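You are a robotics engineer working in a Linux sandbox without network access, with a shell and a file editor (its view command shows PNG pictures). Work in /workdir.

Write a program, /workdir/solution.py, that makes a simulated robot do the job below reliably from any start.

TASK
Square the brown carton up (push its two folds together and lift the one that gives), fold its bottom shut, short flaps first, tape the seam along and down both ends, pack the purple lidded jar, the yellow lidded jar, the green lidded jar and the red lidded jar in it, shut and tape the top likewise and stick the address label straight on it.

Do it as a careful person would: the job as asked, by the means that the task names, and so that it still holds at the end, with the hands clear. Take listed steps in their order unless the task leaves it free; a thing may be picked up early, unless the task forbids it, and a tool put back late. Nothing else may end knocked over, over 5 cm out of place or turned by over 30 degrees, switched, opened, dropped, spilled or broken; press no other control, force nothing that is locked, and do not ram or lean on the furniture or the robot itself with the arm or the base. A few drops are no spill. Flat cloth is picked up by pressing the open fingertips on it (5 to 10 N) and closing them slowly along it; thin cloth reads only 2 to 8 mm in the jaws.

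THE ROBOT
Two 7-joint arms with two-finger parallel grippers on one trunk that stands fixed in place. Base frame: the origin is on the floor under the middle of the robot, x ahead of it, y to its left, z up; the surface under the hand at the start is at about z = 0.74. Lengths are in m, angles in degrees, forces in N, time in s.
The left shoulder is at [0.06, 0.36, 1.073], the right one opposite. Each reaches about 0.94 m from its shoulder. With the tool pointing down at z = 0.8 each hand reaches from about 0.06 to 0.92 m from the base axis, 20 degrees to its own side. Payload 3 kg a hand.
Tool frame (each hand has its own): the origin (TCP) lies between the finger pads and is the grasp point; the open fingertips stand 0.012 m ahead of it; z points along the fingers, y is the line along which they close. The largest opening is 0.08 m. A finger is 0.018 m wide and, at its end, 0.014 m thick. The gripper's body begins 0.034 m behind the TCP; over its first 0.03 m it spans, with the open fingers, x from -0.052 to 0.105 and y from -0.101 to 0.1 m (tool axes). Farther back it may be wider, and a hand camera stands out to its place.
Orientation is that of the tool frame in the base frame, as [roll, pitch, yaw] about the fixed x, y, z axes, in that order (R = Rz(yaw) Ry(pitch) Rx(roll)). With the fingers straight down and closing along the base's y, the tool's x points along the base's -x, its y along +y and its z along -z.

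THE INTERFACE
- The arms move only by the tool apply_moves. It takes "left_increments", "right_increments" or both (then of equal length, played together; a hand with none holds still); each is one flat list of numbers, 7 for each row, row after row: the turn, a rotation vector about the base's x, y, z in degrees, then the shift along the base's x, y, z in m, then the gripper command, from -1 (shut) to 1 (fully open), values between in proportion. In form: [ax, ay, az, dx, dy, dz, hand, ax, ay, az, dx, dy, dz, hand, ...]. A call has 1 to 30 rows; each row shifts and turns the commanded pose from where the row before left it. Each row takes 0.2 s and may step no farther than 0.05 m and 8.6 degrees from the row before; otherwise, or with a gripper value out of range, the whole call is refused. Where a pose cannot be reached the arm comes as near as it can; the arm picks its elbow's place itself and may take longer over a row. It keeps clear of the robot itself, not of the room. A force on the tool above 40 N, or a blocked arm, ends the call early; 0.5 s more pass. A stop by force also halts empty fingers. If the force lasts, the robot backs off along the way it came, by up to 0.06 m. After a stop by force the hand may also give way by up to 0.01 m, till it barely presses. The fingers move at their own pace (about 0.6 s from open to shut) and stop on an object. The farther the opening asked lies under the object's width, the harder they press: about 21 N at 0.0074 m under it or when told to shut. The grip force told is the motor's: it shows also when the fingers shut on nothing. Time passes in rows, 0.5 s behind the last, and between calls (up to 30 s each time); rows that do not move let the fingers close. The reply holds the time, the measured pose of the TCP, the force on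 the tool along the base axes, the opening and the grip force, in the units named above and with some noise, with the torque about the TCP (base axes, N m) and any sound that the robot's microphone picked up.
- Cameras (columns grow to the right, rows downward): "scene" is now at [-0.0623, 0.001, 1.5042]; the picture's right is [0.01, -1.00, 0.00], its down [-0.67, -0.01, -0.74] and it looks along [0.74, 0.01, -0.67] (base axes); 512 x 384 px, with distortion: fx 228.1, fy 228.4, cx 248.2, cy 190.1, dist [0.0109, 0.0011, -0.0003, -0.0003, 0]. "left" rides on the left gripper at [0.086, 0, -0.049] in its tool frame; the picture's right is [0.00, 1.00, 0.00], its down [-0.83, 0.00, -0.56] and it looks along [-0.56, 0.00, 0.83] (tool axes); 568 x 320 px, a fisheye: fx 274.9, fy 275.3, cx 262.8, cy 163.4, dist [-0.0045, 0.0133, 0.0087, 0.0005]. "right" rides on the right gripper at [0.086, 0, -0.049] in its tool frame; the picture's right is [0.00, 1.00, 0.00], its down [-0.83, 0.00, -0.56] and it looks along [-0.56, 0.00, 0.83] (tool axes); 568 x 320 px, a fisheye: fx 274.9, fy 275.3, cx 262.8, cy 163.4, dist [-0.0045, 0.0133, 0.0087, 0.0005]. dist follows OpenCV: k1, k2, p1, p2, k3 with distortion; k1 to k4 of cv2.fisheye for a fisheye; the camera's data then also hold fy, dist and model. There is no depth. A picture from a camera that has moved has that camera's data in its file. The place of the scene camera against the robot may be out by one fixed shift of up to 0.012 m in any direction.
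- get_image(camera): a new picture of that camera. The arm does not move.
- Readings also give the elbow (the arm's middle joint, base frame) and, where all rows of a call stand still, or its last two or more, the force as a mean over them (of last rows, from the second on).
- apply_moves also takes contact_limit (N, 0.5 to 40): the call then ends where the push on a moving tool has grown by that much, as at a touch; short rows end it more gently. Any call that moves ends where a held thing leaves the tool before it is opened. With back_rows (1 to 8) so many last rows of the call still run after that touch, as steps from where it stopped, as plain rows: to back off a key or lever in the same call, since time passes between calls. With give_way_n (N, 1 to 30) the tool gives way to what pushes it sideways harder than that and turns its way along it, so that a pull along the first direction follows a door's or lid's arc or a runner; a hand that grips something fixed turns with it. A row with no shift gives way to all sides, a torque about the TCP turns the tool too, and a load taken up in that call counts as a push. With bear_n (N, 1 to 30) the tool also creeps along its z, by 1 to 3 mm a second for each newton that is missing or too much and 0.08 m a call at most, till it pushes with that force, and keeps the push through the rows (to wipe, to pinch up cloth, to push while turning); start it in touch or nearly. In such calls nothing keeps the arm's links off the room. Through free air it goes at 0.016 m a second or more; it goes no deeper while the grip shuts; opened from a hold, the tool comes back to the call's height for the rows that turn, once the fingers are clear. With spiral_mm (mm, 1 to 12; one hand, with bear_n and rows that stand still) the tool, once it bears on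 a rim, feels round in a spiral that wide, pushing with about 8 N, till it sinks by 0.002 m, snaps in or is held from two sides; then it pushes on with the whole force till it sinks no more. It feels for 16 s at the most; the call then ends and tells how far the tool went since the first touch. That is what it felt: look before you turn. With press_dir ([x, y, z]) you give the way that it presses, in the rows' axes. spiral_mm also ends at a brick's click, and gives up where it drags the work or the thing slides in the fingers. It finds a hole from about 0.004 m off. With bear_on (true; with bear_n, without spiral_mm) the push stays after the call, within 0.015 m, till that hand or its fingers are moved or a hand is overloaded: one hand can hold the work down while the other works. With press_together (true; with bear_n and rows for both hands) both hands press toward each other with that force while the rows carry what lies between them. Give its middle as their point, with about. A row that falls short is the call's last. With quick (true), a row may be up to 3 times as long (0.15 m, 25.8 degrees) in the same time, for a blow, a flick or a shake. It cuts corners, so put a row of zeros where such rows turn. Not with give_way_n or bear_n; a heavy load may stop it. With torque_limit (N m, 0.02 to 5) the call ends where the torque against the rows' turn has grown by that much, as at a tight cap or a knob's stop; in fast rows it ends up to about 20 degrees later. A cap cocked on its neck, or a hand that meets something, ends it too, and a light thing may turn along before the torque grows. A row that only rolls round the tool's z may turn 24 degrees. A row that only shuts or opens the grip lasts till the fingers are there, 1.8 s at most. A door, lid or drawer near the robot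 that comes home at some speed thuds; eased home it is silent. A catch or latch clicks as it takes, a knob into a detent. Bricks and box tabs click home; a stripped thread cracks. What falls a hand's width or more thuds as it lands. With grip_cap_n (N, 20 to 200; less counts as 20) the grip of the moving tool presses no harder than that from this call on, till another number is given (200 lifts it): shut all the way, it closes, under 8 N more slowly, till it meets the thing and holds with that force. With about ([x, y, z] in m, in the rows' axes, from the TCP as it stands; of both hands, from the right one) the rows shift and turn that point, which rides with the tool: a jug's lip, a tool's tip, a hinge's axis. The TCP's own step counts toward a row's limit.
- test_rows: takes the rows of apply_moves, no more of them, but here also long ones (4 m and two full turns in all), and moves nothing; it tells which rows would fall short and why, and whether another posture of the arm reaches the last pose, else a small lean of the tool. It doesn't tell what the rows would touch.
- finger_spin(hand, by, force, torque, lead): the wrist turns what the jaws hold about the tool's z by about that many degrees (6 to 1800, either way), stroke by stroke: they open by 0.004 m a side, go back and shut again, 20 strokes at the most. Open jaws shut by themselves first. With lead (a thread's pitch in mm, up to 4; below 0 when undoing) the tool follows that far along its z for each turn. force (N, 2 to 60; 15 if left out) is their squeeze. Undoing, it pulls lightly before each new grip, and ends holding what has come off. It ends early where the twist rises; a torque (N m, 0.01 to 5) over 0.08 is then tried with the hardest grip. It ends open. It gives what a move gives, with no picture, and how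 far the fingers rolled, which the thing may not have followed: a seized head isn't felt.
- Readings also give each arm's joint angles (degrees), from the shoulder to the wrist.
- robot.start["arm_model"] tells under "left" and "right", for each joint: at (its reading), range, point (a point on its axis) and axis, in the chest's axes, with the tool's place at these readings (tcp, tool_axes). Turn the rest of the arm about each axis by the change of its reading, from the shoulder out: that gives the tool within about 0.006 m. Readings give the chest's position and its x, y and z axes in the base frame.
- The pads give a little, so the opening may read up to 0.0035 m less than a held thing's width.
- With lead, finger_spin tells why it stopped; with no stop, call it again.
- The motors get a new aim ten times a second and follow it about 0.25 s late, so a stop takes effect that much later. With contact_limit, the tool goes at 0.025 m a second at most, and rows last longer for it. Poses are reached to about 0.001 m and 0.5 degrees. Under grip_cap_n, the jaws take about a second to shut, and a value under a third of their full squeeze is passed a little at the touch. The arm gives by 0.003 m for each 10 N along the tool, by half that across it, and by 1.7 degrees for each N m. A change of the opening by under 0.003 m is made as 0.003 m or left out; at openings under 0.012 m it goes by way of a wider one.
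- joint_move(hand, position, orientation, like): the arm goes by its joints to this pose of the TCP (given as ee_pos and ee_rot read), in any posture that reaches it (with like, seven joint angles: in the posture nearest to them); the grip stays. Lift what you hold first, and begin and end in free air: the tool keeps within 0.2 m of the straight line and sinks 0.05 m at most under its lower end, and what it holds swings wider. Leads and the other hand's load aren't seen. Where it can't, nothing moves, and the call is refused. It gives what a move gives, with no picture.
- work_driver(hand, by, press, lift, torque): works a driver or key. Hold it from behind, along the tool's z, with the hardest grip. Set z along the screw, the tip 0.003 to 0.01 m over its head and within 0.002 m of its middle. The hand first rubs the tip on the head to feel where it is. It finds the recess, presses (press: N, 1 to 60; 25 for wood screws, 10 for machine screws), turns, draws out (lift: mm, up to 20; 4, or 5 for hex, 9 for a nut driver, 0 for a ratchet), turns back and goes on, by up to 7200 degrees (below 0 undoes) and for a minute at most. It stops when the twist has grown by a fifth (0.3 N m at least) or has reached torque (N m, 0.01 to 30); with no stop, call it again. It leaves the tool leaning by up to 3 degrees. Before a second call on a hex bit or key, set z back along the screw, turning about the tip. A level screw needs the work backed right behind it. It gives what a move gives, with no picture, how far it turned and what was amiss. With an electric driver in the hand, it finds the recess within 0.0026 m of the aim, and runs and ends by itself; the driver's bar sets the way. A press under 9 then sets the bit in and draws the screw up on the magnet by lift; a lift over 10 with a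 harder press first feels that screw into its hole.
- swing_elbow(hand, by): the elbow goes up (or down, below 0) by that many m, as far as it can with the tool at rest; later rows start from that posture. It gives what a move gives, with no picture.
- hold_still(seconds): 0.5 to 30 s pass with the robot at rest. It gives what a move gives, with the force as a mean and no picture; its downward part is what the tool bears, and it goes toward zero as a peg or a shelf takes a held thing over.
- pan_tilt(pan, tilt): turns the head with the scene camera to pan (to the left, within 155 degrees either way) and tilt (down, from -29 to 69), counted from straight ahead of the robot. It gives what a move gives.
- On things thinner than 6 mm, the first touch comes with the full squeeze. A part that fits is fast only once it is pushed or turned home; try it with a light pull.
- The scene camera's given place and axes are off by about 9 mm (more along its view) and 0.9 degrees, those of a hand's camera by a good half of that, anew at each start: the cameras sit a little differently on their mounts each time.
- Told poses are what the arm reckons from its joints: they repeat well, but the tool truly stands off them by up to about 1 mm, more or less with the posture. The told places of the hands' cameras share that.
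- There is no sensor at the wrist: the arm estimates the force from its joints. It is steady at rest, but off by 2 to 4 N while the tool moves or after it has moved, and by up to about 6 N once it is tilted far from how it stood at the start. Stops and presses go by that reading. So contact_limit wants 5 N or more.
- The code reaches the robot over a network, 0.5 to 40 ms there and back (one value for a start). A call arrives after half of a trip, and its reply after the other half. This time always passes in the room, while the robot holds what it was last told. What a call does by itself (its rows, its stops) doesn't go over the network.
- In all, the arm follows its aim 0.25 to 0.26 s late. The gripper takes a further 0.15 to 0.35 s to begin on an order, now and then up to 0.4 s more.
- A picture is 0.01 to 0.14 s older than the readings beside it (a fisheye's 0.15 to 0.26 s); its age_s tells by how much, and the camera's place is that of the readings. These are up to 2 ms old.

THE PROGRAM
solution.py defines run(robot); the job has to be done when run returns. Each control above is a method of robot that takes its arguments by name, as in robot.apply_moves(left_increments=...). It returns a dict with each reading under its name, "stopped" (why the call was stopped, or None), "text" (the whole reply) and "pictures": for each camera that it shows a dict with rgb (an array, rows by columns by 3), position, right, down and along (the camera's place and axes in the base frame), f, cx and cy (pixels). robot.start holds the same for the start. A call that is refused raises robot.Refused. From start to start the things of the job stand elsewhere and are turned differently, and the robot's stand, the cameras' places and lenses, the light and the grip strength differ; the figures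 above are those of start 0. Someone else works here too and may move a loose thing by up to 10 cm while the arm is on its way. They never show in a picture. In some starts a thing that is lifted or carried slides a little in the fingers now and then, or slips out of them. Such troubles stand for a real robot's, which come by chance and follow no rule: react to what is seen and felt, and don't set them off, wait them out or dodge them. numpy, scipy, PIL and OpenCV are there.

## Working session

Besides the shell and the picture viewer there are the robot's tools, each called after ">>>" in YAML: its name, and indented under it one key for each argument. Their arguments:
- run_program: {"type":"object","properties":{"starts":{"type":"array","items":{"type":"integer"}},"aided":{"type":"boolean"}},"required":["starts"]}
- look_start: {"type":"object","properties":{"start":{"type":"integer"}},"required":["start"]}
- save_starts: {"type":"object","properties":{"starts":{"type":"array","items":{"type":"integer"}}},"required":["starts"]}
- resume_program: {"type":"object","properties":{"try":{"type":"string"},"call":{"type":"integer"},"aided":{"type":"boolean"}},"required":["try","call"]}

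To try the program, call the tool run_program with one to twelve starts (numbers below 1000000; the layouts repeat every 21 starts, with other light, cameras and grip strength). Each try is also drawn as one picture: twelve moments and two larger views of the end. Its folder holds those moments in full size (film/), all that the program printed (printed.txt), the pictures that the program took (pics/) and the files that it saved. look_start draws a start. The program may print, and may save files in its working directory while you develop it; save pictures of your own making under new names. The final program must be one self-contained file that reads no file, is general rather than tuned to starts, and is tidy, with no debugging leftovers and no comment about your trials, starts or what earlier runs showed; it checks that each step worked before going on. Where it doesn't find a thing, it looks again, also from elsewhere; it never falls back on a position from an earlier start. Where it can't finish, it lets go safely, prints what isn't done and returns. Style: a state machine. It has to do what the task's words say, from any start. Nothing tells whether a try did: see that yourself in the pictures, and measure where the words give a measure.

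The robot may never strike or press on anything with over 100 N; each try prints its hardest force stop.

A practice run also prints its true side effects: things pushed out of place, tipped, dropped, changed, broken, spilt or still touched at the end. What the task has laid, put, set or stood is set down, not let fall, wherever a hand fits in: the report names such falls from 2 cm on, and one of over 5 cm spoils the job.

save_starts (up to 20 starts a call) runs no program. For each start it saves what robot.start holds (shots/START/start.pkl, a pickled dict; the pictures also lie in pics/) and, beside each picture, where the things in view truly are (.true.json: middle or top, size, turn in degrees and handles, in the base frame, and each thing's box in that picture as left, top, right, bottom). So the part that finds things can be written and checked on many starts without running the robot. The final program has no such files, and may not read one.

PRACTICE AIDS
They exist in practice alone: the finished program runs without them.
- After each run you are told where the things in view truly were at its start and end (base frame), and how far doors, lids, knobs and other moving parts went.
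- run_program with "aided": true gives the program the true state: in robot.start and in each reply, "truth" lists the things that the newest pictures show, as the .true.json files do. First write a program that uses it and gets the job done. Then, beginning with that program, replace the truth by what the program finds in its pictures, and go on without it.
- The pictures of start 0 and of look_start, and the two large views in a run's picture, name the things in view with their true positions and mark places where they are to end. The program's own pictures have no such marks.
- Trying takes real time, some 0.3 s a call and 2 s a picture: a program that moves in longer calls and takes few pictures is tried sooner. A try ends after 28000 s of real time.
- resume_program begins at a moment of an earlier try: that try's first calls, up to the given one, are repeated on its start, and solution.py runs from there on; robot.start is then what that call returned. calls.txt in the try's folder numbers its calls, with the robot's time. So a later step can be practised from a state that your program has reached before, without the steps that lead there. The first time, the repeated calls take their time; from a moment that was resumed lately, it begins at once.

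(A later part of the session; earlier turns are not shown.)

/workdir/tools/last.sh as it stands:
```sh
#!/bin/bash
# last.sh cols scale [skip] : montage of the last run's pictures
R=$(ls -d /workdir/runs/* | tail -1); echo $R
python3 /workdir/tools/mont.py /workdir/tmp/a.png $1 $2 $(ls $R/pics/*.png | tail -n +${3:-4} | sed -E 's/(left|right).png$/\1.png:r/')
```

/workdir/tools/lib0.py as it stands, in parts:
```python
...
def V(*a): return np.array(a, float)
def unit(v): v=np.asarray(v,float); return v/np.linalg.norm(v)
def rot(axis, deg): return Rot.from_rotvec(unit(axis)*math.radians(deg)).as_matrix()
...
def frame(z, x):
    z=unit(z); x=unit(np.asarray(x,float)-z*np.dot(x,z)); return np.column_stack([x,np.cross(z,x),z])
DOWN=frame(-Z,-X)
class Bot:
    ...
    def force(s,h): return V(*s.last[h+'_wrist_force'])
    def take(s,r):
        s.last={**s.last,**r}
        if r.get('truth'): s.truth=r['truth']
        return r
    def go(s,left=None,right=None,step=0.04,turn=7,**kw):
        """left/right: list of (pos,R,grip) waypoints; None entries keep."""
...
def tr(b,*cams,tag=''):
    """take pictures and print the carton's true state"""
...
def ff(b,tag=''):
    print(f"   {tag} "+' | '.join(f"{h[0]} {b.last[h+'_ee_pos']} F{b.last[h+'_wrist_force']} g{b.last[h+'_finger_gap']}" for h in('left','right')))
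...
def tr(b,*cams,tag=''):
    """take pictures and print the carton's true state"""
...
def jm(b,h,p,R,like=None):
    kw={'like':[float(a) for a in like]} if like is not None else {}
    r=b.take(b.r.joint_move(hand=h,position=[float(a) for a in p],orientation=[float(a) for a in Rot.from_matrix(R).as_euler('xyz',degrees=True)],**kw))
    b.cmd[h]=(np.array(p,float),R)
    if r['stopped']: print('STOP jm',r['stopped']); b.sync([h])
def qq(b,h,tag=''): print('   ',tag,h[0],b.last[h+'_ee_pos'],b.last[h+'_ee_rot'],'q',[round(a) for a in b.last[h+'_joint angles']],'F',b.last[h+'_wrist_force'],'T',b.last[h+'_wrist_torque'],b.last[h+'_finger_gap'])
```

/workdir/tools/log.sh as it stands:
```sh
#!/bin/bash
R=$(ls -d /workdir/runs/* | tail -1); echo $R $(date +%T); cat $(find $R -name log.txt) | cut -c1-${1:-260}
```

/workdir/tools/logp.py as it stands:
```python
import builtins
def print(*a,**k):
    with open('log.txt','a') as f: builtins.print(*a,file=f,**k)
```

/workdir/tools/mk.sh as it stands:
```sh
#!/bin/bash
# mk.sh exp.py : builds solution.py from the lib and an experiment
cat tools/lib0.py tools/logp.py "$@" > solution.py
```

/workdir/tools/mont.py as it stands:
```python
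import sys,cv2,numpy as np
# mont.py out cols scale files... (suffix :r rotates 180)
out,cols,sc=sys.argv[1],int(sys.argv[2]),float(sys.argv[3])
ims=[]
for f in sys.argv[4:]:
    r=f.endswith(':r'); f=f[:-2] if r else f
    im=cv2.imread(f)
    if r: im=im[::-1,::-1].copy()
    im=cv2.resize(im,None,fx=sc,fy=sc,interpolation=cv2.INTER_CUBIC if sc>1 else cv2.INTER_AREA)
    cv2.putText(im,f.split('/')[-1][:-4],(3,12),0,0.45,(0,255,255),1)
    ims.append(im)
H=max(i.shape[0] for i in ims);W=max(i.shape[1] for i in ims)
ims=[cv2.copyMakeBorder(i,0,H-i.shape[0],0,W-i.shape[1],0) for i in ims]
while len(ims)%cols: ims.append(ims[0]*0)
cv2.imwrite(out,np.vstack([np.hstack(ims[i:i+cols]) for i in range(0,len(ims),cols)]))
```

View /workdir/tmp/a.png

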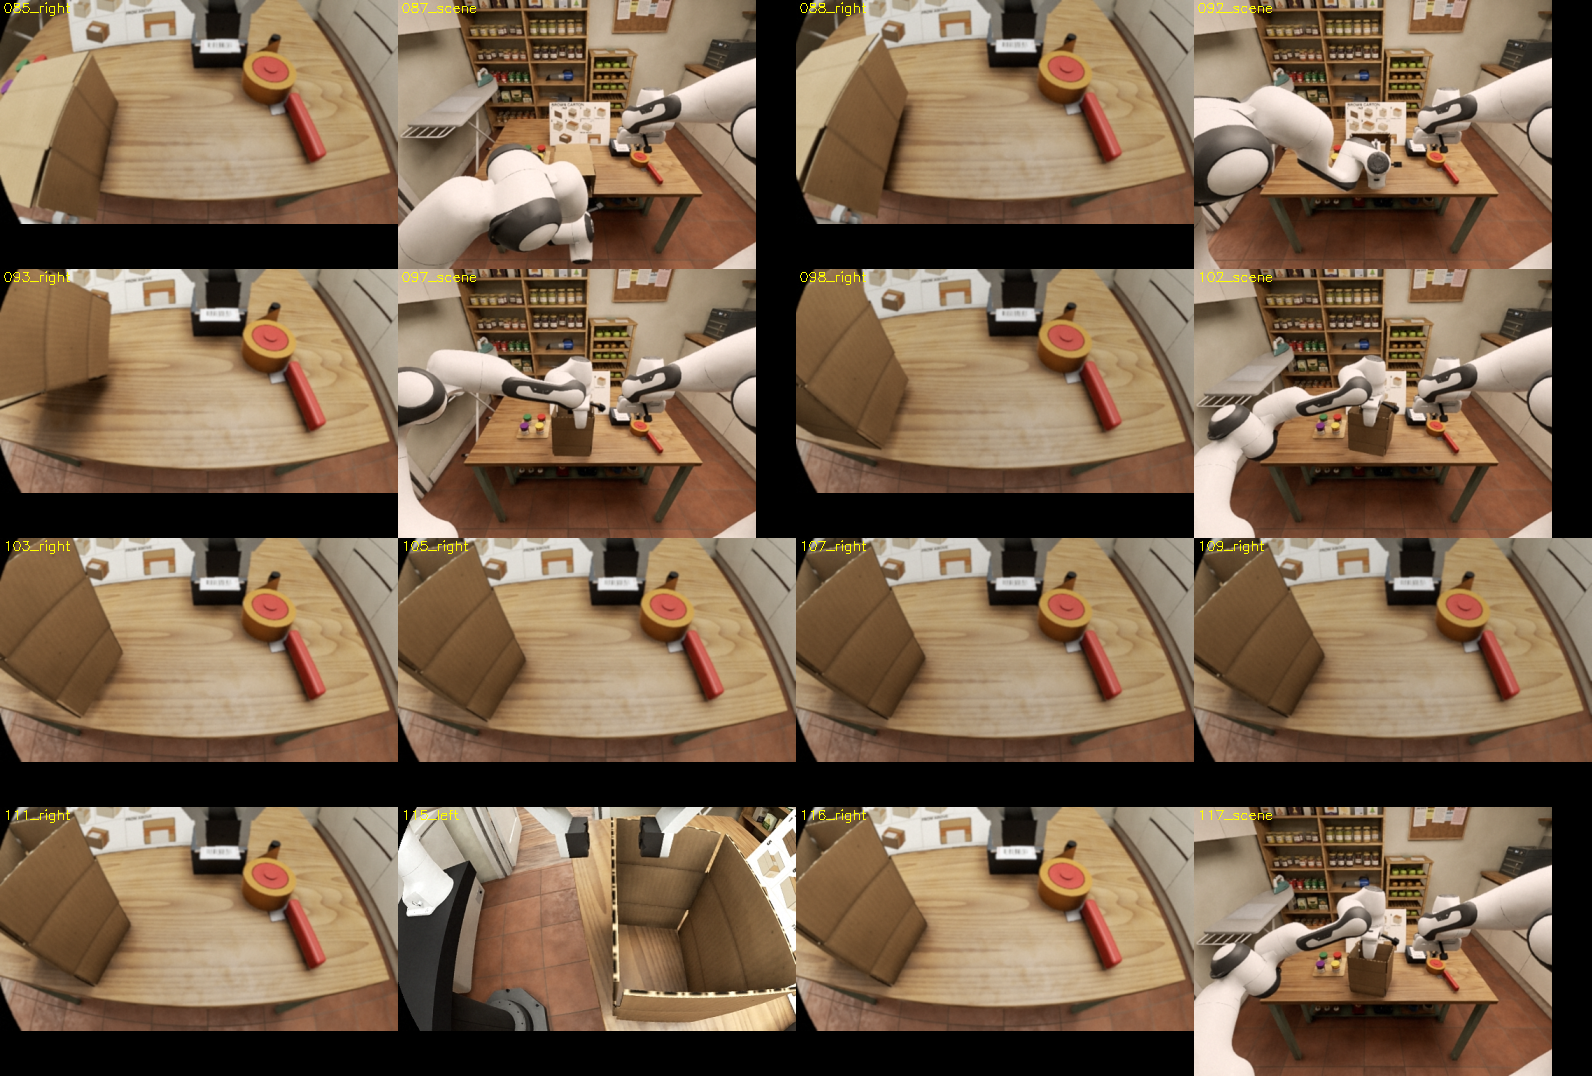

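```bash
cd /workdir && cat > exp/e11.py <<'EOF'
def run(robot):
    b=Bot(robot); b.grip={'left':-1,'right':-1}
    x,c=0.617,-0.001
    RP=frame(X,Y); p=V(x-0.0505-0.07+0.015,c-0.015,0.742)
    b.go(left=(V(0.45,0.1,0.92),DOWN,-0.6))
    jm(b,'left',p+V(-0.06,0,0.03),RP,[65,54,-7,116,-118,80,84]); qq(b,'left')
    b.go(left=(p-0.04*X,RP))
    b.go(left=(p,RP),step=0.015); b.go(left=[(None,None,-1)]*3); qq(b,'left','pinch')
    def rp2(th):
        a=math.radians(th); h=0.14*math.sin(a); z=h-0.025
        if th<90: return V(x-0.02,c-0.112-0.14*math.cos(a),0.754+max(0.0,z)),DOWN
        return V(x-0.02,c-0.110-0.11*math.cos(a),0.754+0.11*math.sin(a)+0.003*(th-90)/60),DOWN
    b.go(right=[rp2(t) for t in (20,30,42,55,70,85,100,112,125,132)],step=0.015); tr(b,'right',tag='132'); b.take(robot.hold_still(seconds=20)); ff(b)
    b.go(right=[rp2(t) for t in (120,100,80,70)]+[(V(0.6,-0.3,1.0),DOWN)],step=0.03); tr(b,'right',tag='rest')
    p0,R0=b.cmd['left']
    b.go(left=[(p0+V(0.06*math.sin(a),0,0.04+0.226*math.sin(a)),rot(Y,math.degrees(a))@R0) for a in np.radians([0,15,30,45,60,75,90])]); qq(b,'left')
    d=40; u=rot(Z,-d)@X; v=np.cross(Z,u); C=V(0.66,-0.03,0)
    R=rot(Z,90-d)@rot(Y,90)@R0
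    b.go(left=(C-0.072*v-0.015*(R[:,0])+V(0,0,0.985),R)); qq(b,'left')
    b.go(left=(V(*b.cmd['left'][0][:2],0.9705),),step=0.005); qq(b,'left')
    b.go(left=[(None,None,-0.3)]*3); b.go(left=(b.cmd['left'][0]+0.08*Z,)); tr(b,'left','right','scene')
    b.take(robot.hold_still(seconds=20)); tr(b,'left')
EOF
tools/mk.sh exp/e11.py
```

```text
(no output)
```

>>> resume_program:
  try: "runs/013_start19"
  call: 38
  aided: true

```text
start 19: the program ran to its end; ended at 98 s after 20 calls; force stops 0; side effects: none; picture: runs/017_start19/film.png
truly, at the start (base frame, m): brown carton middle [0.75, 0.02, 0.742], turned -90.0 degrees; purple lidded jar middle [0.762, 0.29, 0.782], turned -98.0 degrees; brown carton inside top [0.705, 0.02, 0.813], turned -90.0 degrees; yellow lidded jar middle [0.762, 0.2, 0.782], turned -80.0 degrees; green lidded jar middle [0.848, 0.29, 0.782], turned -85.0 degrees; red lidded jar middle [0.848, 0.2, 0.782], turned -102.0 degrees; address label middle [0.859, -0.31, 0.815], turned -90.0 degrees; brown carton back bottom flap middle [0.664, -0.12, 0.751], turned to 0.0 degrees (shut 90.0, open 0.0); brown carton back wall middle [0.75, -0.12, 0.751], turned to 178.0 degrees (shut 90.0, open 0.0); brown carton front bottom flap middle [0.664, 0.02, 0.742], turned to 0.0 degrees (shut 90.0, open 0.0); brown carton left bottom flap middle [0.668, 0.045, 0.748], turned to 0.0 degrees (shut 90.0, open 0.0); parcel board middle [0.805, 0.245, 0.745], turned -90.0 degrees
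truly, at the end (base frame, m): brown carton middle [0.611, -0.085, 0.861], turned -40.0 degrees; purple lidded jar middle [0.762, 0.29, 0.782], turned -98.0 degrees; brown carton inside top [0.657, -0.03, 0.906], turned -40.0 degrees; yellow lidded jar middle [0.762, 0.2, 0.782], turned -80.0 degrees; green lidded jar middle [0.848, 0.29, 0.782], turned -85.0 degrees; red lidded jar middle [0.848, 0.2, 0.782], turned -102.0 degrees; address label middle [0.859, -0.31, 0.815], turned -90.0 degrees; brown carton front bottom flap middle [0.611, -0.085, 0.948], turned to -0.5 degrees (shut 90.0, open 0.0); brown carton right bottom flap middle [0.737, -0.097, 0.944], turned to -0.0 degrees (shut 90.0, open 0.0); brown carton left bottom flap middle [0.588, 0.027, 0.944], turned to 0.0 degrees (shut 90.0, open 0.0); brown carton back bottom flap middle [0.714, 0.015, 0.948], turned to 0.0 degrees (shut 90.0, open 0.0); brown carton right wall middle [0.737, -0.097, 0.861], turned to 83.8 degrees (shut 90.0, open 0.0); brown carton left wall middle [0.588, 0.027, 0.861], turned to 83.8 degrees (shut 90.0, open 0.0); brown carton back wall middle [0.714, 0.015, 0.861], turned to 96.2 degrees (shut 90.0, open 0.0); brown carton front top flap middle [0.611, -0.085, 0.775], turned to 0.1 degrees (shut 90.0, open 0.0); brown carton right top flap middle [0.737, -0.097, 0.779], turned to 0.0 degrees (shut 90.0, open 0.0)
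truly, parts that move: brown carton back bottom flap turns from 90 (shut) to 0 (open) degrees: 0 at the start, 0 to 0 on the way, 0 at the end; brown carton back wall turns from 90 (shut) to 0 (open) degrees: 178 at the start, 47.5 to 178 on the way, 96.2 at the end; brown carton front bottom flap turns from 90 (shut) to 0 (open) degrees: 0 at the start, -3.1 to 0.3 on the way, -0.5 at the end; brown carton left bottom flap turns from 90 (shut) to 0 (open) degrees: 0 at the start, 0 to 0 on the way, 0 at the end; brown carton right wall turns from 90 (shut) to 0 (open) degrees: 20.7 at the start, 20.5 to 132.5 on the way, 83.8 at the end; brown carton right top flap turns from 90 (shut) to 0 (open) degrees: 0 at the start, 0 to 0 on the way, 0 at the end; brown carton right bottom flap turns from 90 (shut) to 0 (open) degrees: -0 at the start, -0 to -0 on the way, -0 at the end; brown carton back top flap turns from 90 (shut) to 0 (open) degrees: 0 at the start, 0 to 0 on the way, 0 at the end
```

```bash
cd /workdir && tools/log.sh 300; tools/last.sh 4 0.7 3; tail -2 $(ls -d runs/* | tail -1)/calls.txt
```

```text
/workdir/runs/017_start19 21:23:07
     l [0.451, -0.0157, 0.7724] [90.0, 0.1, 90.0] q [68, 46, -4, 127, -115, 85, 85] F [0.9, 1.5, 0.4] T [-0.52, 0.28, -0.44] 0.0161
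    pinch l [0.5113, -0.0159, 0.7422] [90.1, 0.0, 90.1] q [64, 53, -7, 118, -120, 81, 85] F [0.4, 1.9, 0.4] T [-0.49, 0.31, -0.41] 0.0033
[132] t=43.5 c=[0.617, 0.0, 0.742] yaw=-90.0 tilt=0 in=[0.572, 0.0, 0.814] kbf=0 ktf=0 kw=48 fbf=0 ftf=0 lbf=0 rbf=0 rtf=0 rw=132
    l [0.5111, -0.0157, 0.7422] F[0.6, 1.7, -0.3] g0.0034 | r [0.5963, -0.0374, 0.8379] F[-1.5, -0.7, 0.0] g0.0
[rest] t=67.2 c=[0.617, 0.0, 0.742] yaw=-90.0 tilt=0 in=[0.573, 0.0, 0.814] kbf=0 kw=91 fbf=0 lbf=0 ltf=0 lw=89 rbf=0 rtf=0 rw=89
     l [0.571, -0.016, 1.0085] [179.7, 0.2, 89.8] q [27, 18, 10, 104, -4, 58, -51] F [-0.2, 0.7, -1.4] T [0.0, 0.21, -0.07] 0.0034
     l [0.625, -0.0941, 0.9853] [179.8, 0.2, 139.8] q [38, 36, 2, 79, -1, 65, -1] F [-0.3, 1.5, -0.8] T [-0.26, 0.07, 0.03] 0.0034
     l [0.6252, -0.0947, 0.9712] [-179.9, 0.1, 140.2] q [38, 37, 2, 79, -1, 64, 0] F [-0.2, -0.1, 2.2] T [-0.13, 0.0, 0.13] 0.0034
[] t=77.7 c=[0.611, -0.085, 0.861] yaw=-40.0 tilt=90 in=[0.657, -0.03, 0.906] kbf=0 kw=96 fbf=0 ftf=0 lbf=0 lw=84 rbf=0 rtf=0 rw=84
[] t=98.3 c=[0.611, -0.085, 0.861] yaw=-40.0 tilt=90 in=[0.657, -0.03, 0.906] kbf=0 kw=96 fbf=0 ftf=0 lbf=0 lw=84 rbf=0 rtf=0 rw=84
/workdir/runs/017_start19
57 98.3 s hold_still
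58 98.3 s get_image
```

```bash
cd /workdir && cat >> tools/lib0.py <<'EOF'
def sind(a): return math.sin(math.radians(a))
def cosd(a): return math.cos(math.radians(a))
def fpose(H,o,phi,r,side,lean,off=0.0):
    """fingertip on a flap: hinge middle H, outward o, angle phi (inward +), side +1 outer face / -1 inner; lean outward"""
    d=-sind(phi)*o+cosd(phi)*Z; n=cosd(phi)*o+sind(phi)*Z
    R=frame(-Z*cosd(lean)-o*sind(lean),o)
    return H+r*d+side*(0.011+off)*n-0.003*R[:,2],R
def hinges(D,hz=0.9115):
    P={k:V(*D[f'brown carton {k} wall' if k!='front' else 'brown carton']['centre']) for k in('front','back','left','right')}
    C=sum(P.values())/4; out={}
    for k,o in(('front','back'),('back','front'),('left','right'),('right','left')):
        e=P['left']-P['right'] if k in('front','back') else P['front']-P['back']
        n=unit(np.cross(e,Z)); n*=np.sign(n@(P[k]-P[o]))
        out[k]=(V(*P[k][:2],hz-(0.0035 if k in('left','right') else 0)),n)
    return out
EOF
cat > exp/e12.py <<'EOF'
def run(robot):
    b=Bot(robot)
    D=tr(b,'left','right','scene'); H=hinges(D)
    def both(l,r,phis,rad,side,lean,off=0,**kw):
        b.go(left=[fpose(*H[l],p,rad,side,lean,off)+(-1,) for p in phis],right=[fpose(*H[r],p,rad,side,lean,off)+(-1,) for p in phis],**kw)
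    def up(h,dz): return (b.cmd[h][0]+dz*Z,)
    pl=fpose(*H['back'],0,0.055,-1,20,0.005); pr=fpose(*H['front'],0,0.055,-1,20,0.005)
    b.go(left=[(V(0.68,0.1,1.08),DOWN,-1),(pl[0]+0.06*Z,pl[1])],right=[(V(0.58,-0.25,1.08),DOWN,-1),(pr[0]+0.06*Z,pr[1])]); qq(b,'left'); qq(b,'right')
    both('back','front',[0],0.055,-1,20,0.005,step=0.02); qq(b,'left'); qq(b,'right'); tr(b,'left','scene')
    for ph,lean in ((-20,15),(-45,5),(-70,0),(-90,0)):
        both('back','front',[ph+10,ph],0.052,-1,lean,step=0.015); ff(b,ph); tr(b,'left')
    both('back','front',[-70,-45],0.052,-1,0,step=0.02); b.go(left=up('left',0.07),right=up('right',0.07)); tr(b,'left',tag='rest')
    both('back','front',[-45,-70,-90],0.052,-1,0,step=0.02); b.take(robot.hold_still(seconds=8))
    both('back','front',[-70,-45],0.052,-1,0,step=0.02); b.go(left=up('left',0.09),right=up('right',0.09)); tr(b,'left','right','scene',tag='rest')
EOF
tools/mk.sh exp/e12.py
```

```text
(no output)
```

>>> resume_program:
  try: "runs/017_start19"
  call: 58
  aided: true

```text
start 19: the program ran to its end; ended at 124 s after 25 calls; force stops 0; side effects: none; picture: runs/018_start19/film.png
truly, at the start (base frame, m): brown carton middle [0.75, 0.02, 0.742], turned -90.0 degrees; purple lidded jar middle [0.762, 0.29, 0.782], turned -98.0 degrees; brown carton inside top [0.705, 0.02, 0.813], turned -90.0 degrees; yellow lidded jar middle [0.762, 0.2, 0.782], turned -80.0 degrees; green lidded jar middle [0.848, 0.29, 0.782], turned -85.0 degrees; red lidded jar middle [0.848, 0.2, 0.782], turned -102.0 degrees; address label middle [0.859, -0.31, 0.815], turned -90.0 degrees; brown carton back bottom flap middle [0.664, -0.12, 0.751], turned to 0.0 degrees (shut 90.0, open 0.0); brown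 carton back wall middle [0.75, -0.12, 0.751], turned to 178.0 degrees (shut 90.0, open 0.0); brown carton front bottom flap middle [0.664, 0.02, 0.742], turned to 0.0 degrees (shut 90.0, open 0.0); brown carton left bottom flap middle [0.668, 0.045, 0.748], turned to 0.0 degrees (shut 90.0, open 0.0); parcel board middle [0.805, 0.245, 0.745], turned -90.0 degrees
truly, at the end (base frame, m): brown carton middle [0.611, -0.086, 0.861], turned -39.0 degrees; purple lidded jar middle [0.762, 0.29, 0.782], turned -98.0 degrees; brown carton inside top [0.656, -0.031, 0.906], turned -39.0 degrees; yellow lidded jar middle [0.762, 0.2, 0.782], turned -80.0 degrees; green lidded jar middle [0.848, 0.29, 0.782], turned -85.0 degrees; red lidded jar middle [0.848, 0.2, 0.782], turned -102.0 degrees; address label middle [0.859, -0.31, 0.815], turned -90.0 degrees; brown carton back bottom flap middle [0.73, 0.037, 0.934], turned to -52.0 degrees (shut 90.0, open 0.0); brown carton front bottom flap middle [0.593, -0.108, 0.934], turned to -52.3 degrees (shut 90.0, open 0.0); brown carton right bottom flap middle [0.736, -0.097, 0.944], turned to 0.0 degrees (shut 90.0, open 0.0); brown carton left bottom flap middle [0.587, 0.026, 0.944], turned to 0.0 degrees (shut 90.0, open 0.0); brown carton back wall middle [0.712, 0.016, 0.861], turned to 95.5 degrees (shut 90.0, open 0.0); brown carton right wall middle [0.736, -0.097, 0.861], turned to 84.5 degrees (shut 90.0, open 0.0); brown carton left wall middle [0.587, 0.026, 0.861], turned to 84.5 degrees (shut 90.0, open 0.0); brown carton back top flap middle [0.712, 0.016, 0.775], turned to 0.3 degrees (shut 90.0, open 0.0); brown carton front top flap middle [0.611, -0.086, 0.775], turned to 0.3 degrees (shut 90.0, open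 0.0)
truly, parts that move: brown carton back bottom flap turns from 90 (shut) to 0 (open) degrees: 0 at the start, -89.3 to 0 on the way, -52 at the end; brown carton back wall turns from 90 (shut) to 0 (open) degrees: 178 at the start, 47.5 to 178 on the way, 95.5 at the end; brown carton front bottom flap turns from 90 (shut) to 0 (open) degrees: 0 at the start, -89.7 to 0.3 on the way, -52.3 at the end; brown carton left bottom flap turns from 90 (shut) to 0 (open) degrees: 0 at the start, 0 to 0 on the way, 0 at the end; brown carton right wall turns from 90 (shut) to 0 (open) degrees: 20.7 at the start, 20.5 to 132.5 on the way, 84.5 at the end; brown carton right top flap turns from 90 (shut) to 0 (open) degrees: 0 at the start, 0 to 0 on the way, 0 at the end; brown carton right bottom flap turns from 90 (shut) to 0 (open) degrees: -0 at the start, -0 to -0 on the way, 0 at the end; brown carton back top flap turns from 90 (shut) to 0 (open) degrees: 0 at the start, 0 to 0.7 on the way, 0.3 at the end
```

```bash
cd /workdir && tools/log.sh 300; tools/last.sh 4 0.7 3; tail -2 $(ls -d runs/* | tail -1)/calls.txt
```

```text
/workdir/runs/018_start19 21:25:55
[] t=98.3 c=[0.611, -0.085, 0.861] yaw=-40.0 tilt=90 in=[0.657, -0.03, 0.906] kbf=0 kw=96 fbf=0 ftf=0 lbf=0 lw=84 rbf=0 rtf=0 rw=84
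     l [0.705, 0.0029, 1.028] [179.7, 20.0, 49.6] q [14, 43, 16, 63, 9, 80, -106] F [-0.1, -0.4, -0.5] T [-0.04, 0.0, 0.11] 0.0
     r [0.6194, -0.0734, 1.0281] [-179.6, 19.9, -129.4] q [13, 9, 13, 120, 11, 33, -32] F [-1.2, -1.9, -2.4] T [0.28, -0.24, -0.05] 0.0
     l [0.7045, 0.0028, 0.9692] [179.7, 20.0, 49.7] q [14, 45, 16, 68, 9, 73, -107] F [-0.6, -1.0, 0.4] T [0.1, -0.03, 0.07] 0.0
     r [0.6192, -0.0732, 0.9685] [-179.6, 19.8, -129.4] q [14, 14, 13, 122, 10, 26, -33] F [-1.4, -0.9, -0.8] T [0.37, -0.13, -0.11] 0.0
[] t=105.1 c=[0.611, -0.085, 0.861] yaw=-40.0 tilt=90 in=[0.657, -0.03, 0.906] kbf=-2 ktf=0 kw=96 fbf=-2 ftf=0 lbf=0 lw=84 rbf=0 rw=84
   -20 l [0.7177, 0.0184, 0.9663] F[-4.2, -5.3, 1.5] g0.0 | r [0.605, -0.0897, 0.9661] F[2.5, 3.9, 0.1] g0.0
[] t=106.1 c=[0.61, -0.086, 0.861] yaw=-40.0 tilt=90 in=[0.656, -0.031, 0.906] kbf=-18 ktf=0 kw=96 fbf=-18 ftf=0 lbf=0 lw=84 rbf=0 rw=84
   -45 l [0.7329, 0.0357, 0.9615] F[-3.0, -3.7, 3.2] g0.0 | r [0.5922, -0.106, 0.9613] F[2.7, 4.5, 3.1] g0.0
[] t=107.2 c=[0.61, -0.086, 0.861] yaw=-40.0 tilt=90 in=[0.656, -0.031, 0.906] kbf=-47 ktf=0 kw=96 fbf=-45 ftf=0 lbf=0 lw=84 rbf=0 rw=84
   -70 l [0.7423, 0.0475, 0.9445] F[-1.9, -4.2, 3.7] g0.0 | r [0.5819, -0.1179, 0.9439] F[1.1, 3.5, 1.8] g0.0
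[] t=108.1 c=[0.61, -0.086, 0.861] yaw=-40.0 tilt=90 in=[0.656, -0.031, 0.906] kbf=-71 ktf=1 kw=96 fbf=-71 ftf=0 lbf=0 lw=84 rbf=0 rw=84
   -90 l [0.7472, 0.0532, 0.9279] F[-3.0, -3.7, 5.3] g0.0 | r [0.5773, -0.1232, 0.9271] F[-0.2, 2.1, 2.8] g0.0
[] t=109.1 c=[0.61, -0.086, 0.861] yaw=-40.0 tilt=90 in=[0.656, -0.031, 0.906] kbf=-88 ktf=1 kw=96 fbf=-89 ftf=0 lbf=0 lw=84 rbf=0 rw=84
[rest] t=111.3 c=[0.61, -0.086, 0.861] yaw=-40.0 tilt=90 in=[0.656, -0.031, 0.906] kbf=-43 ktf=0 kw=96 fbf=-43 ftf=0 lbf=0 lw=84 rbf=0 rw=84
[rest] t=124.0 c=[0.611, -0.086, 0.861] yaw=-39.0 tilt=90 in=[0.656, -0.031, 0.906] kbf=-52 ktf=0 kw=96 fbf=-52 ftf=0 lbf=0 lw=84 rbf=0 rw=84
/workdir/runs/018_start19
82 124.0 s get_image
83 124.1 s get_image
```

View /workdir/tmp/a.png

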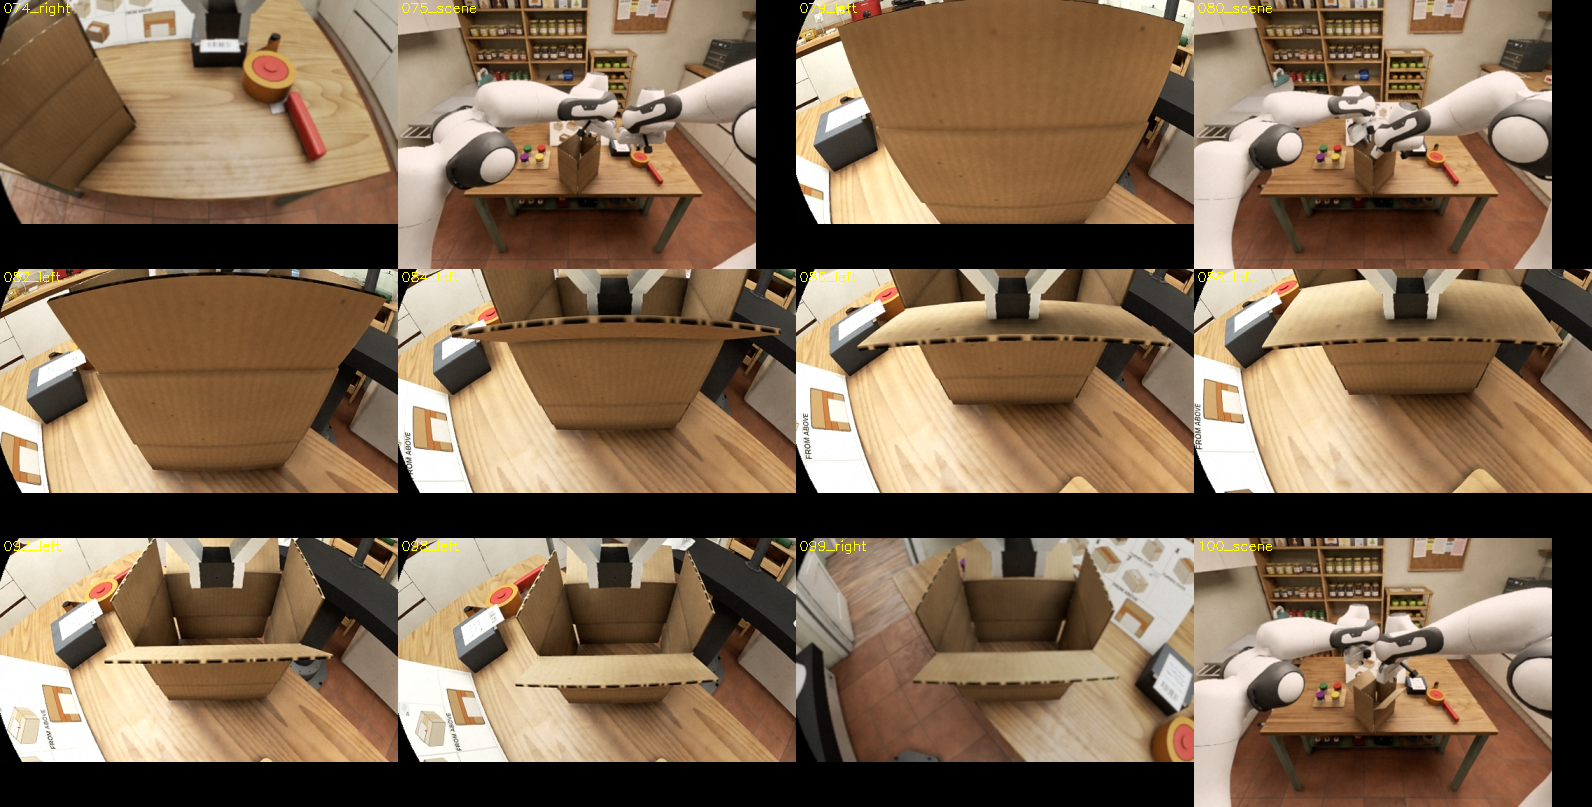

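```bash
cd /workdir
cat > exp/e13.py <<'EOF'
def run(robot):
    b=Bot(robot)
    D=tr(b,'left','right','scene'); H=hinges(D)
    def both(l,r,phis,rad,side,lean,off=0,**kw):
        b.go(left=[fpose(*H[l],p,rad,side,lean,off)+(-1,) for p in phis],right=[fpose(*H[r],p,rad,side,lean,off)+(-1,) for p in phis],**kw)
    def up(h,dz): return (b.cmd[h][0]+dz*Z,)
    pl=fpose(*H['left'],0,0.055,1,15,0.008); pr=fpose(*H['right'],0,0.055,1,15,0.008)
    b.go(left=[(V(0.66,0.14,1.04),rot(Z,-90)@DOWN),(pl[0]+0.06*Z,pl[1])],right=[(V(0.66,-0.22,1.04),rot(Z,90)@DOWN),(pr[0]+0.06*Z,pr[1])]); qq(b,'left'); qq(b,'right')
    both('left','right',[0],0.055,1,15,0.008,step=0.02); qq(b,'left'); qq(b,'right'); tr(b,'left','scene')
    for ph,r in ((20,0.053),(45,0.05),(70,0.048),(90,0.045)):
        both('left','right',[ph-10,ph],r,1,15,step=0.015); ff(b,ph); tr(b,'left')
    b.take(robot.hold_still(seconds=8))
    both('left','right',[70,40],0.05,1,15,step=0.02);  tr(b,'left',tag='rest')
    for ph,r in ((70,0.048),(90,0.045),(105,0.042),(118,0.04),(130,0.038)):
        both('left','right',[ph],r,1,12,step=0.015); ff(b,ph); tr(b,'left')
    b.take(robot.hold_still(seconds=8))
    both('left','right',[110,90,60],0.045,1,15,step=0.02); b.go(left=up('left',0.09),right=up('right',0.09)); tr(b,'left','right','scene',tag='rest')
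EOF
tools/mk.sh exp/e13.py
```

```text
(no output)
```

>>> resume_program:
  try: "runs/018_start19"
  call: 83
  aided: true

```text
start 19: the program ran to its end; ended at 159 s after 34 calls; force stops 1, the hardest at 47 N; side effects: none; picture: runs/019_start19/film.png
truly, at the start (base frame, m): brown carton middle [0.75, 0.02, 0.742], turned -90.0 degrees; purple lidded jar middle [0.762, 0.29, 0.782], turned -98.0 degrees; brown carton inside top [0.705, 0.02, 0.813], turned -90.0 degrees; yellow lidded jar middle [0.762, 0.2, 0.782], turned -80.0 degrees; green lidded jar middle [0.848, 0.29, 0.782], turned -85.0 degrees; red lidded jar middle [0.848, 0.2, 0.782], turned -102.0 degrees; address label middle [0.859, -0.31, 0.815], turned -90.0 degrees; brown carton back bottom flap middle [0.664, -0.12, 0.751], turned to 0.0 degrees (shut 90.0, open 0.0); brown carton back wall middle [0.75, -0.12, 0.751], turned to 178.0 degrees (shut 90.0, open 0.0); brown carton front bottom flap middle [0.664, 0.02, 0.742], turned to 0.0 degrees (shut 90.0, open 0.0); brown carton left bottom flap middle [0.668, 0.045, 0.748], turned to 0.0 degrees (shut 90.0, open 0.0); parcel board middle [0.805, 0.245, 0.745], turned -90.0 degrees
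truly, at the end (base frame, m): brown carton middle [0.614, -0.087, 0.861], turned -39.0 degrees; purple lidded jar middle [0.762, 0.29, 0.782], turned -98.0 degrees; brown carton inside top [0.66, -0.032, 0.906], turned -39.0 degrees; yellow lidded jar middle [0.762, 0.2, 0.782], turned -80.0 degrees; green lidded jar middle [0.848, 0.29, 0.782], turned -85.0 degrees; red lidded jar middle [0.848, 0.2, 0.782], turned -102.0 degrees; address label middle [0.859, -0.31, 0.815], turned -90.0 degrees; brown carton right bottom flap middle [0.711, -0.072, 0.915], turned to 79.5 degrees (shut 90.0, open 0.0); brown carton left bottom flap middle [0.614, 0.004, 0.914], turned to 80.0 degrees (shut 90.0, open 0.0); brown carton front bottom flap middle [0.596, -0.109, 0.934], turned to -52.3 degrees (shut 90.0, open 0.0); brown carton back bottom flap middle [0.728, 0.041, 0.934], turned to -51.9 degrees (shut 90.0, open 0.0); brown carton right wall middle [0.737, -0.095, 0.861], turned to 87.2 degrees (shut 90.0, open 0.0); brown carton left wall middle [0.588, 0.028, 0.861], turned to 87.2 degrees (shut 90.0, open 0.0); brown carton back wall middle [0.71, 0.019, 0.861], turned to 92.8 degrees (shut 90.0, open 0.0); brown carton right top flap middle [0.737, -0.096, 0.779], turned to -0.0 degrees (shut 90.0, open 0.0); brown carton left top flap middle [0.588, 0.028, 0.779], turned to 0.0 degrees (shut 90.0, open 0.0)
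truly, parts that move: brown carton back bottom flap turns from 90 (shut) to 0 (open) degrees: 0 at the start, -89.3 to 0 on the way, -51.9 at the end; brown carton back wall turns from 90 (shut) to 0 (open) degrees: 178 at the start, 92.8 to 178 on the way, 92.8 at the end; brown carton front bottom flap turns from 90 (shut) to 0 (open) degrees: 0 at the start, -89.7 to 0 on the way, -52.3 at the end; brown carton left bottom flap turns from 90 (shut) to 0 (open) degrees: 0 at the start, 0 to 133.9 on the way, 80 at the end; brown carton right bottom flap turns from 90 (shut) to 0 (open) degrees: -0 at the start, -0 to 133 on the way, 79.5 at the end; brown carton right wall turns from 90 (shut) to 0 (open) degrees: 83.8 at the start, 83.7 to 87.2 on the way, 87.2 at the end; brown carton left wall turns from 90 (shut) to 0 (open) degrees: 83.8 at the start, 83.7 to 87.2 on the way, 87.2 at the end; brown carton front top flap turns from 90 (shut) to 0 (open) degrees: 0.1 at the start, 0.1 to 0.4 on the way, 0.3 at the end
```

```bash
cd /workdir && tools/log.sh 300; tools/last.sh 4 0.7 7; tail -2 $(ls -d runs/* | tail -1)/calls.txt
```

```text
/workdir/runs/019_start19 21:29:01
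[] t=124.1 c=[0.611, -0.086, 0.861] yaw=-39.0 tilt=90 in=[0.656, -0.031, 0.906] kbf=-52 ktf=0 kw=96 fbf=-52 ftf=0 lbf=0 lw=84 rbf=0 rw=84
     l [0.5729, 0.0393, 1.0266] [179.7, 15.0, 135.1] q [28, 6, 4, 122, 4, 37, -16] F [0.2, 0.6, -0.7] T [-0.03, 0.03, -0.02] 0.0
     r [0.7498, -0.1095, 1.0261] [-179.8, 15.1, -44.7] q [6, 45, 17, 60, 2, 83, -116] F [-1.4, 1.2, -2.3] T [-0.06, -0.32, -0.09] 0.0
     l [0.5727, 0.0392, 0.9667] [179.7, 15.0, 135.0] q [27, 11, 4, 125, 5, 29, -17] F [1.5, 0.4, 0.0] T [-0.1, 0.28, 0.05] 0.0
     r [0.7504, -0.1106, 0.9661] [-179.7, 15.1, -44.9] q [6, 46, 17, 66, 1, 76, -117] F [-1.1, 0.0, -1.8] T [-0.07, -0.15, -0.05] 0.0
[] t=128.7 c=[0.611, -0.086, 0.861] yaw=-39.0 tilt=90 in=[0.656, -0.031, 0.906] kbf=-52 kw=96 fbf=-52 lbf=0 ltf=0 lw=84 rbf=0 rtf=0 rw=84
   20 l [0.5918, 0.0216, 0.9659] F[-3.6, 2.7, 0.9] g0.0 | r [0.7319, -0.0929, 0.9662] F[1.8, -2.3, -1.3] g0.0
[] t=129.8 c=[0.611, -0.087, 0.861] yaw=-39.0 tilt=90 in=[0.657, -0.031, 0.906] kbf=-52 kw=96 fbf=-52 lbf=23 ltf=0 lw=84 rbf=22 rtf=0 rw=84
   45 l [0.6056, 0.0073, 0.9559] F[-2.0, 3.5, 0.0] g0.0 | r [0.7189, -0.0792, 0.9553] F[3.0, -3.2, -1.4] g0.0
[] t=130.8 c=[0.611, -0.086, 0.861] yaw=-39.0 tilt=90 in=[0.656, -0.031, 0.906] kbf=-52 kw=96 fbf=-52 lbf=48 ltf=0 lw=84 rbf=45 rtf=0 rw=84
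   70 l [0.6149, -0.0026, 0.9394] F[-3.1, 3.2, 3.3] g0.0 | r [0.7087, -0.0693, 0.9395] F[1.7, -2.7, 0.3] g0.0
[] t=131.7 c=[0.61, -0.086, 0.861] yaw=-39.0 tilt=90 in=[0.655, -0.03, 0.906] kbf=-52 kw=96 fbf=-52 lbf=70 ltf=0 lw=84 rbf=68 rtf=0 rw=84
   90 l [0.6178, -0.0046, 0.9297] F[-5.3, 5.5, 11.6] g0.0 | r [0.7066, -0.0666, 0.929] F[0.5, -3.0, 7.1] g0.0
[] t=132.6 c=[0.611, -0.086, 0.861] yaw=-39.0 tilt=90 in=[0.656, -0.03, 0.906] kbf=-52 kw=96 fbf=-52 lbf=81 ltf=0 lw=84 rbf=81 rtf=0 rw=84
[rest] t=142.3 c=[0.611, -0.087, 0.861] yaw=-39.0 tilt=90 in=[0.656, -0.03, 0.906] kbf=-52 kw=96 fbf=-52 lbf=47 ltf=0 lw=84 rbf=47 rtf=0 rw=84
   70 l [0.6153, -0.0029, 0.9394] F[-2.2, 1.3, 1.9] g0.0 | r [0.7074, -0.0681, 0.9392] F[-0.2, 0.1, 0.2] g0.0
[] t=143.2 c=[0.61, -0.085, 0.861] yaw=-39.0 tilt=90 in=[0.655, -0.029, 0.906] kbf=-52 kw=96 fbf=-52 lbf=70 ltf=0 lw=84 rbf=69 rtf=0 rw=84
   90 l [0.6179, -0.0046, 0.9302] F[-5.2, 4.1, 12.5] g0.0 | r [0.7055, -0.0649, 0.9291] F[-1.0, -1.0, 10.3] g0.0
[] t=144.7 c=[0.61, -0.085, 0.861] yaw=-39.0 tilt=90 in=[0.655, -0.029, 0.906] kbf=-52 kw=96 fbf=-52 lbf=80 ltf=0 lw=84 rbf=80 rtf=0 rw=84
   105 l [0.619, -0.0032, 0.9294] F[-2.4, 5.7, 28.8] g0.0 | r [0.7064, -0.0641, 0.9286] F[-5.3, -0.3, 27.1] g0.0
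[] t=145.4 c=[0.612, -0.084, 0.861] yaw=-39.0 tilt=90 in=[0.656, -0.028, 0.906] kbf=-52 kw=96 fbf=-52 lbf=81 ltf=0 lw=84 rbf=81 rtf=0 rw=84
STOP stopped in row 1 (right hand): the force on the tool passed its limit at 47 N (the readings are from after the stop); the commanded pose is now the measured one
   118 l [0.6213, -0.0027, 0.9293] F[1.6, 0.9, 3.0] g0.0 | r [0.7089, -0.0635, 0.9283] F[-3.0, -0.1, 3.9] g0.0089
[] t=146.3 c=[0.613, -0.085, 0.861] yaw=-40.0 tilt=90 in=[0.659, -0.03, 0.906] kbf=-52 kw=95 fbf=-52 lbf=82 ltf=0 lw=85 rbf=82 rtf=0 rw=85
   130 l [0.6137, 0.0014, 0.8953] F[1.7, -1.4, 4.7] g0.0 | r [0.7099, -0.0703, 0.8946] F[-5.0, 2.2, 4.7] g0.0
[] t=147.6 c=[0.614, -0.088, 0.861] yaw=-39.0 tilt=90 in=[0.66, -0.032, 0.906] kbf=-59 kw=93 fbf=-58 lbf=134 ltf=0 lw=87 rbf=133 rtf=0 rw=87
[rest] t=158.5 c=[0.614, -0.087, 0.861] yaw=-39.0 tilt=90 in=[0.66, -0.032, 0.906] kbf=-52 kw=93 fbf=-52 lbf=80 ltf=0 lw=87 rbf=80 rtf=0 rw=87
/workdir/runs/019_start19
116 158.6 s get_image
117 158.6 s get_image
```

View /workdir/tmp/a.png

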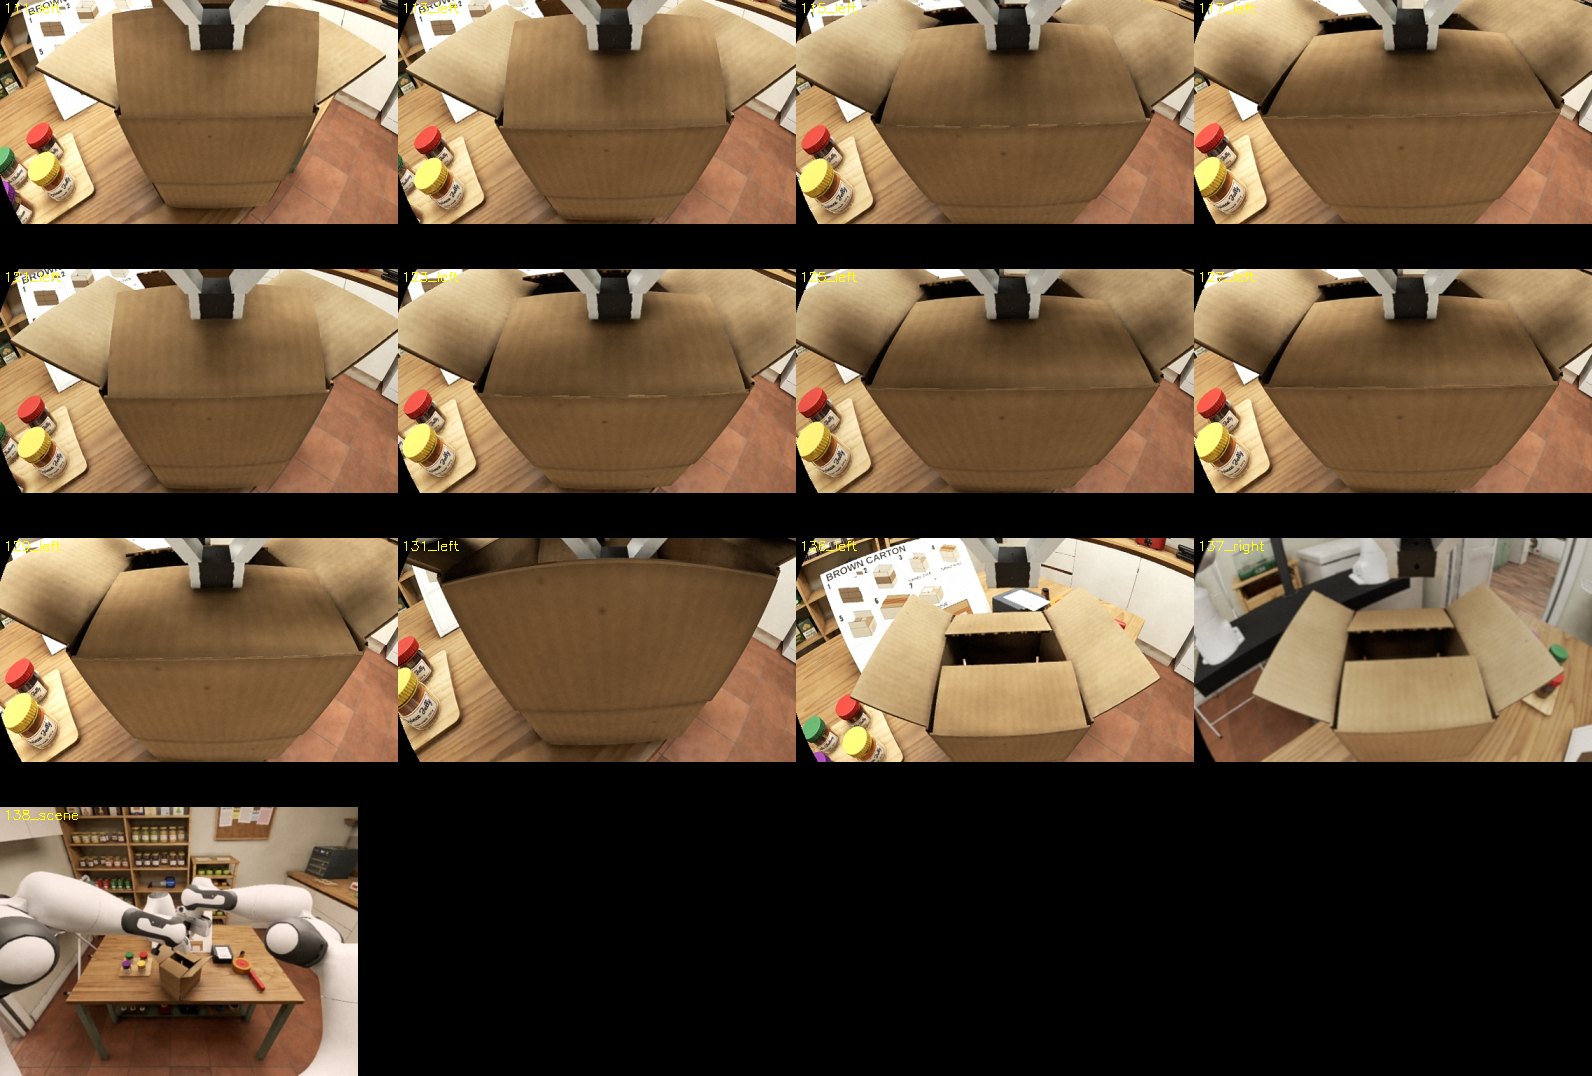

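```bash
cd /workdir
cat > exp/e14.py <<'EOF'
def run(robot):
    b=Bot(robot)
    D=tr(b,'left','right','scene'); H=hinges(D)
    def both(l,r,phis,rad,side,lean,off=0,**kw):
        return b.go(left=[fpose(*H[l],p,rad,side,lean,off)+(-1,) for p in phis],right=[fpose(*H[r],p,rad,side,lean,off)+(-1,) for p in phis],**kw)
    def up(h,dz): return (b.cmd[h][0]+dz*Z,)
    def out(k,dist,h,lean):
        Hh,o=H[k]; R=frame(-Z*cosd(lean)-o*sind(lean),o); return Hh+dist*o+h*Z,R,-1
    b.go(left=[(V(0.66,0.14,1.04),rot(Z,-90)@DOWN),out('back',0.075,0.12,10)],right=[(V(0.66,-0.22,1.04),rot(Z,90)@DOWN),out('front',0.075,0.12,10)]); qq(b,'left'); qq(b,'right')
    b.go(left=out('back',0.075,0.035,10),right=out('front',0.075,0.035,10),step=0.02); tr(b,'left')
    for d in (0.05,0.03,0.015):
        b.go(left=out('back',d,0.04,10),right=out('front',d,0.04,10),step=0.01); ff(b,d); tr(b,'left')
    for ph,lean in ((5,15),(12,15),(20,15),(30,18),(45,20),(60,22),(75,25),(90,25)):
        r=both('back','front',[ph],0.045,1,lean,step=0.006); ff(b,ph); tr(b,'left')
        if r['stopped'] or abs(b.force('left')).max()>20: return
    b.take(robot.hold_still(seconds=8))
    both('back','front',[70,50],0.045,1,22,step=0.02); b.go(left=up('left',0.07),right=up('right',0.07)); tr(b,'left','right','scene',tag='rest')
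EOF
tools/mk.sh exp/e14.py
```

```text
(no output)
```

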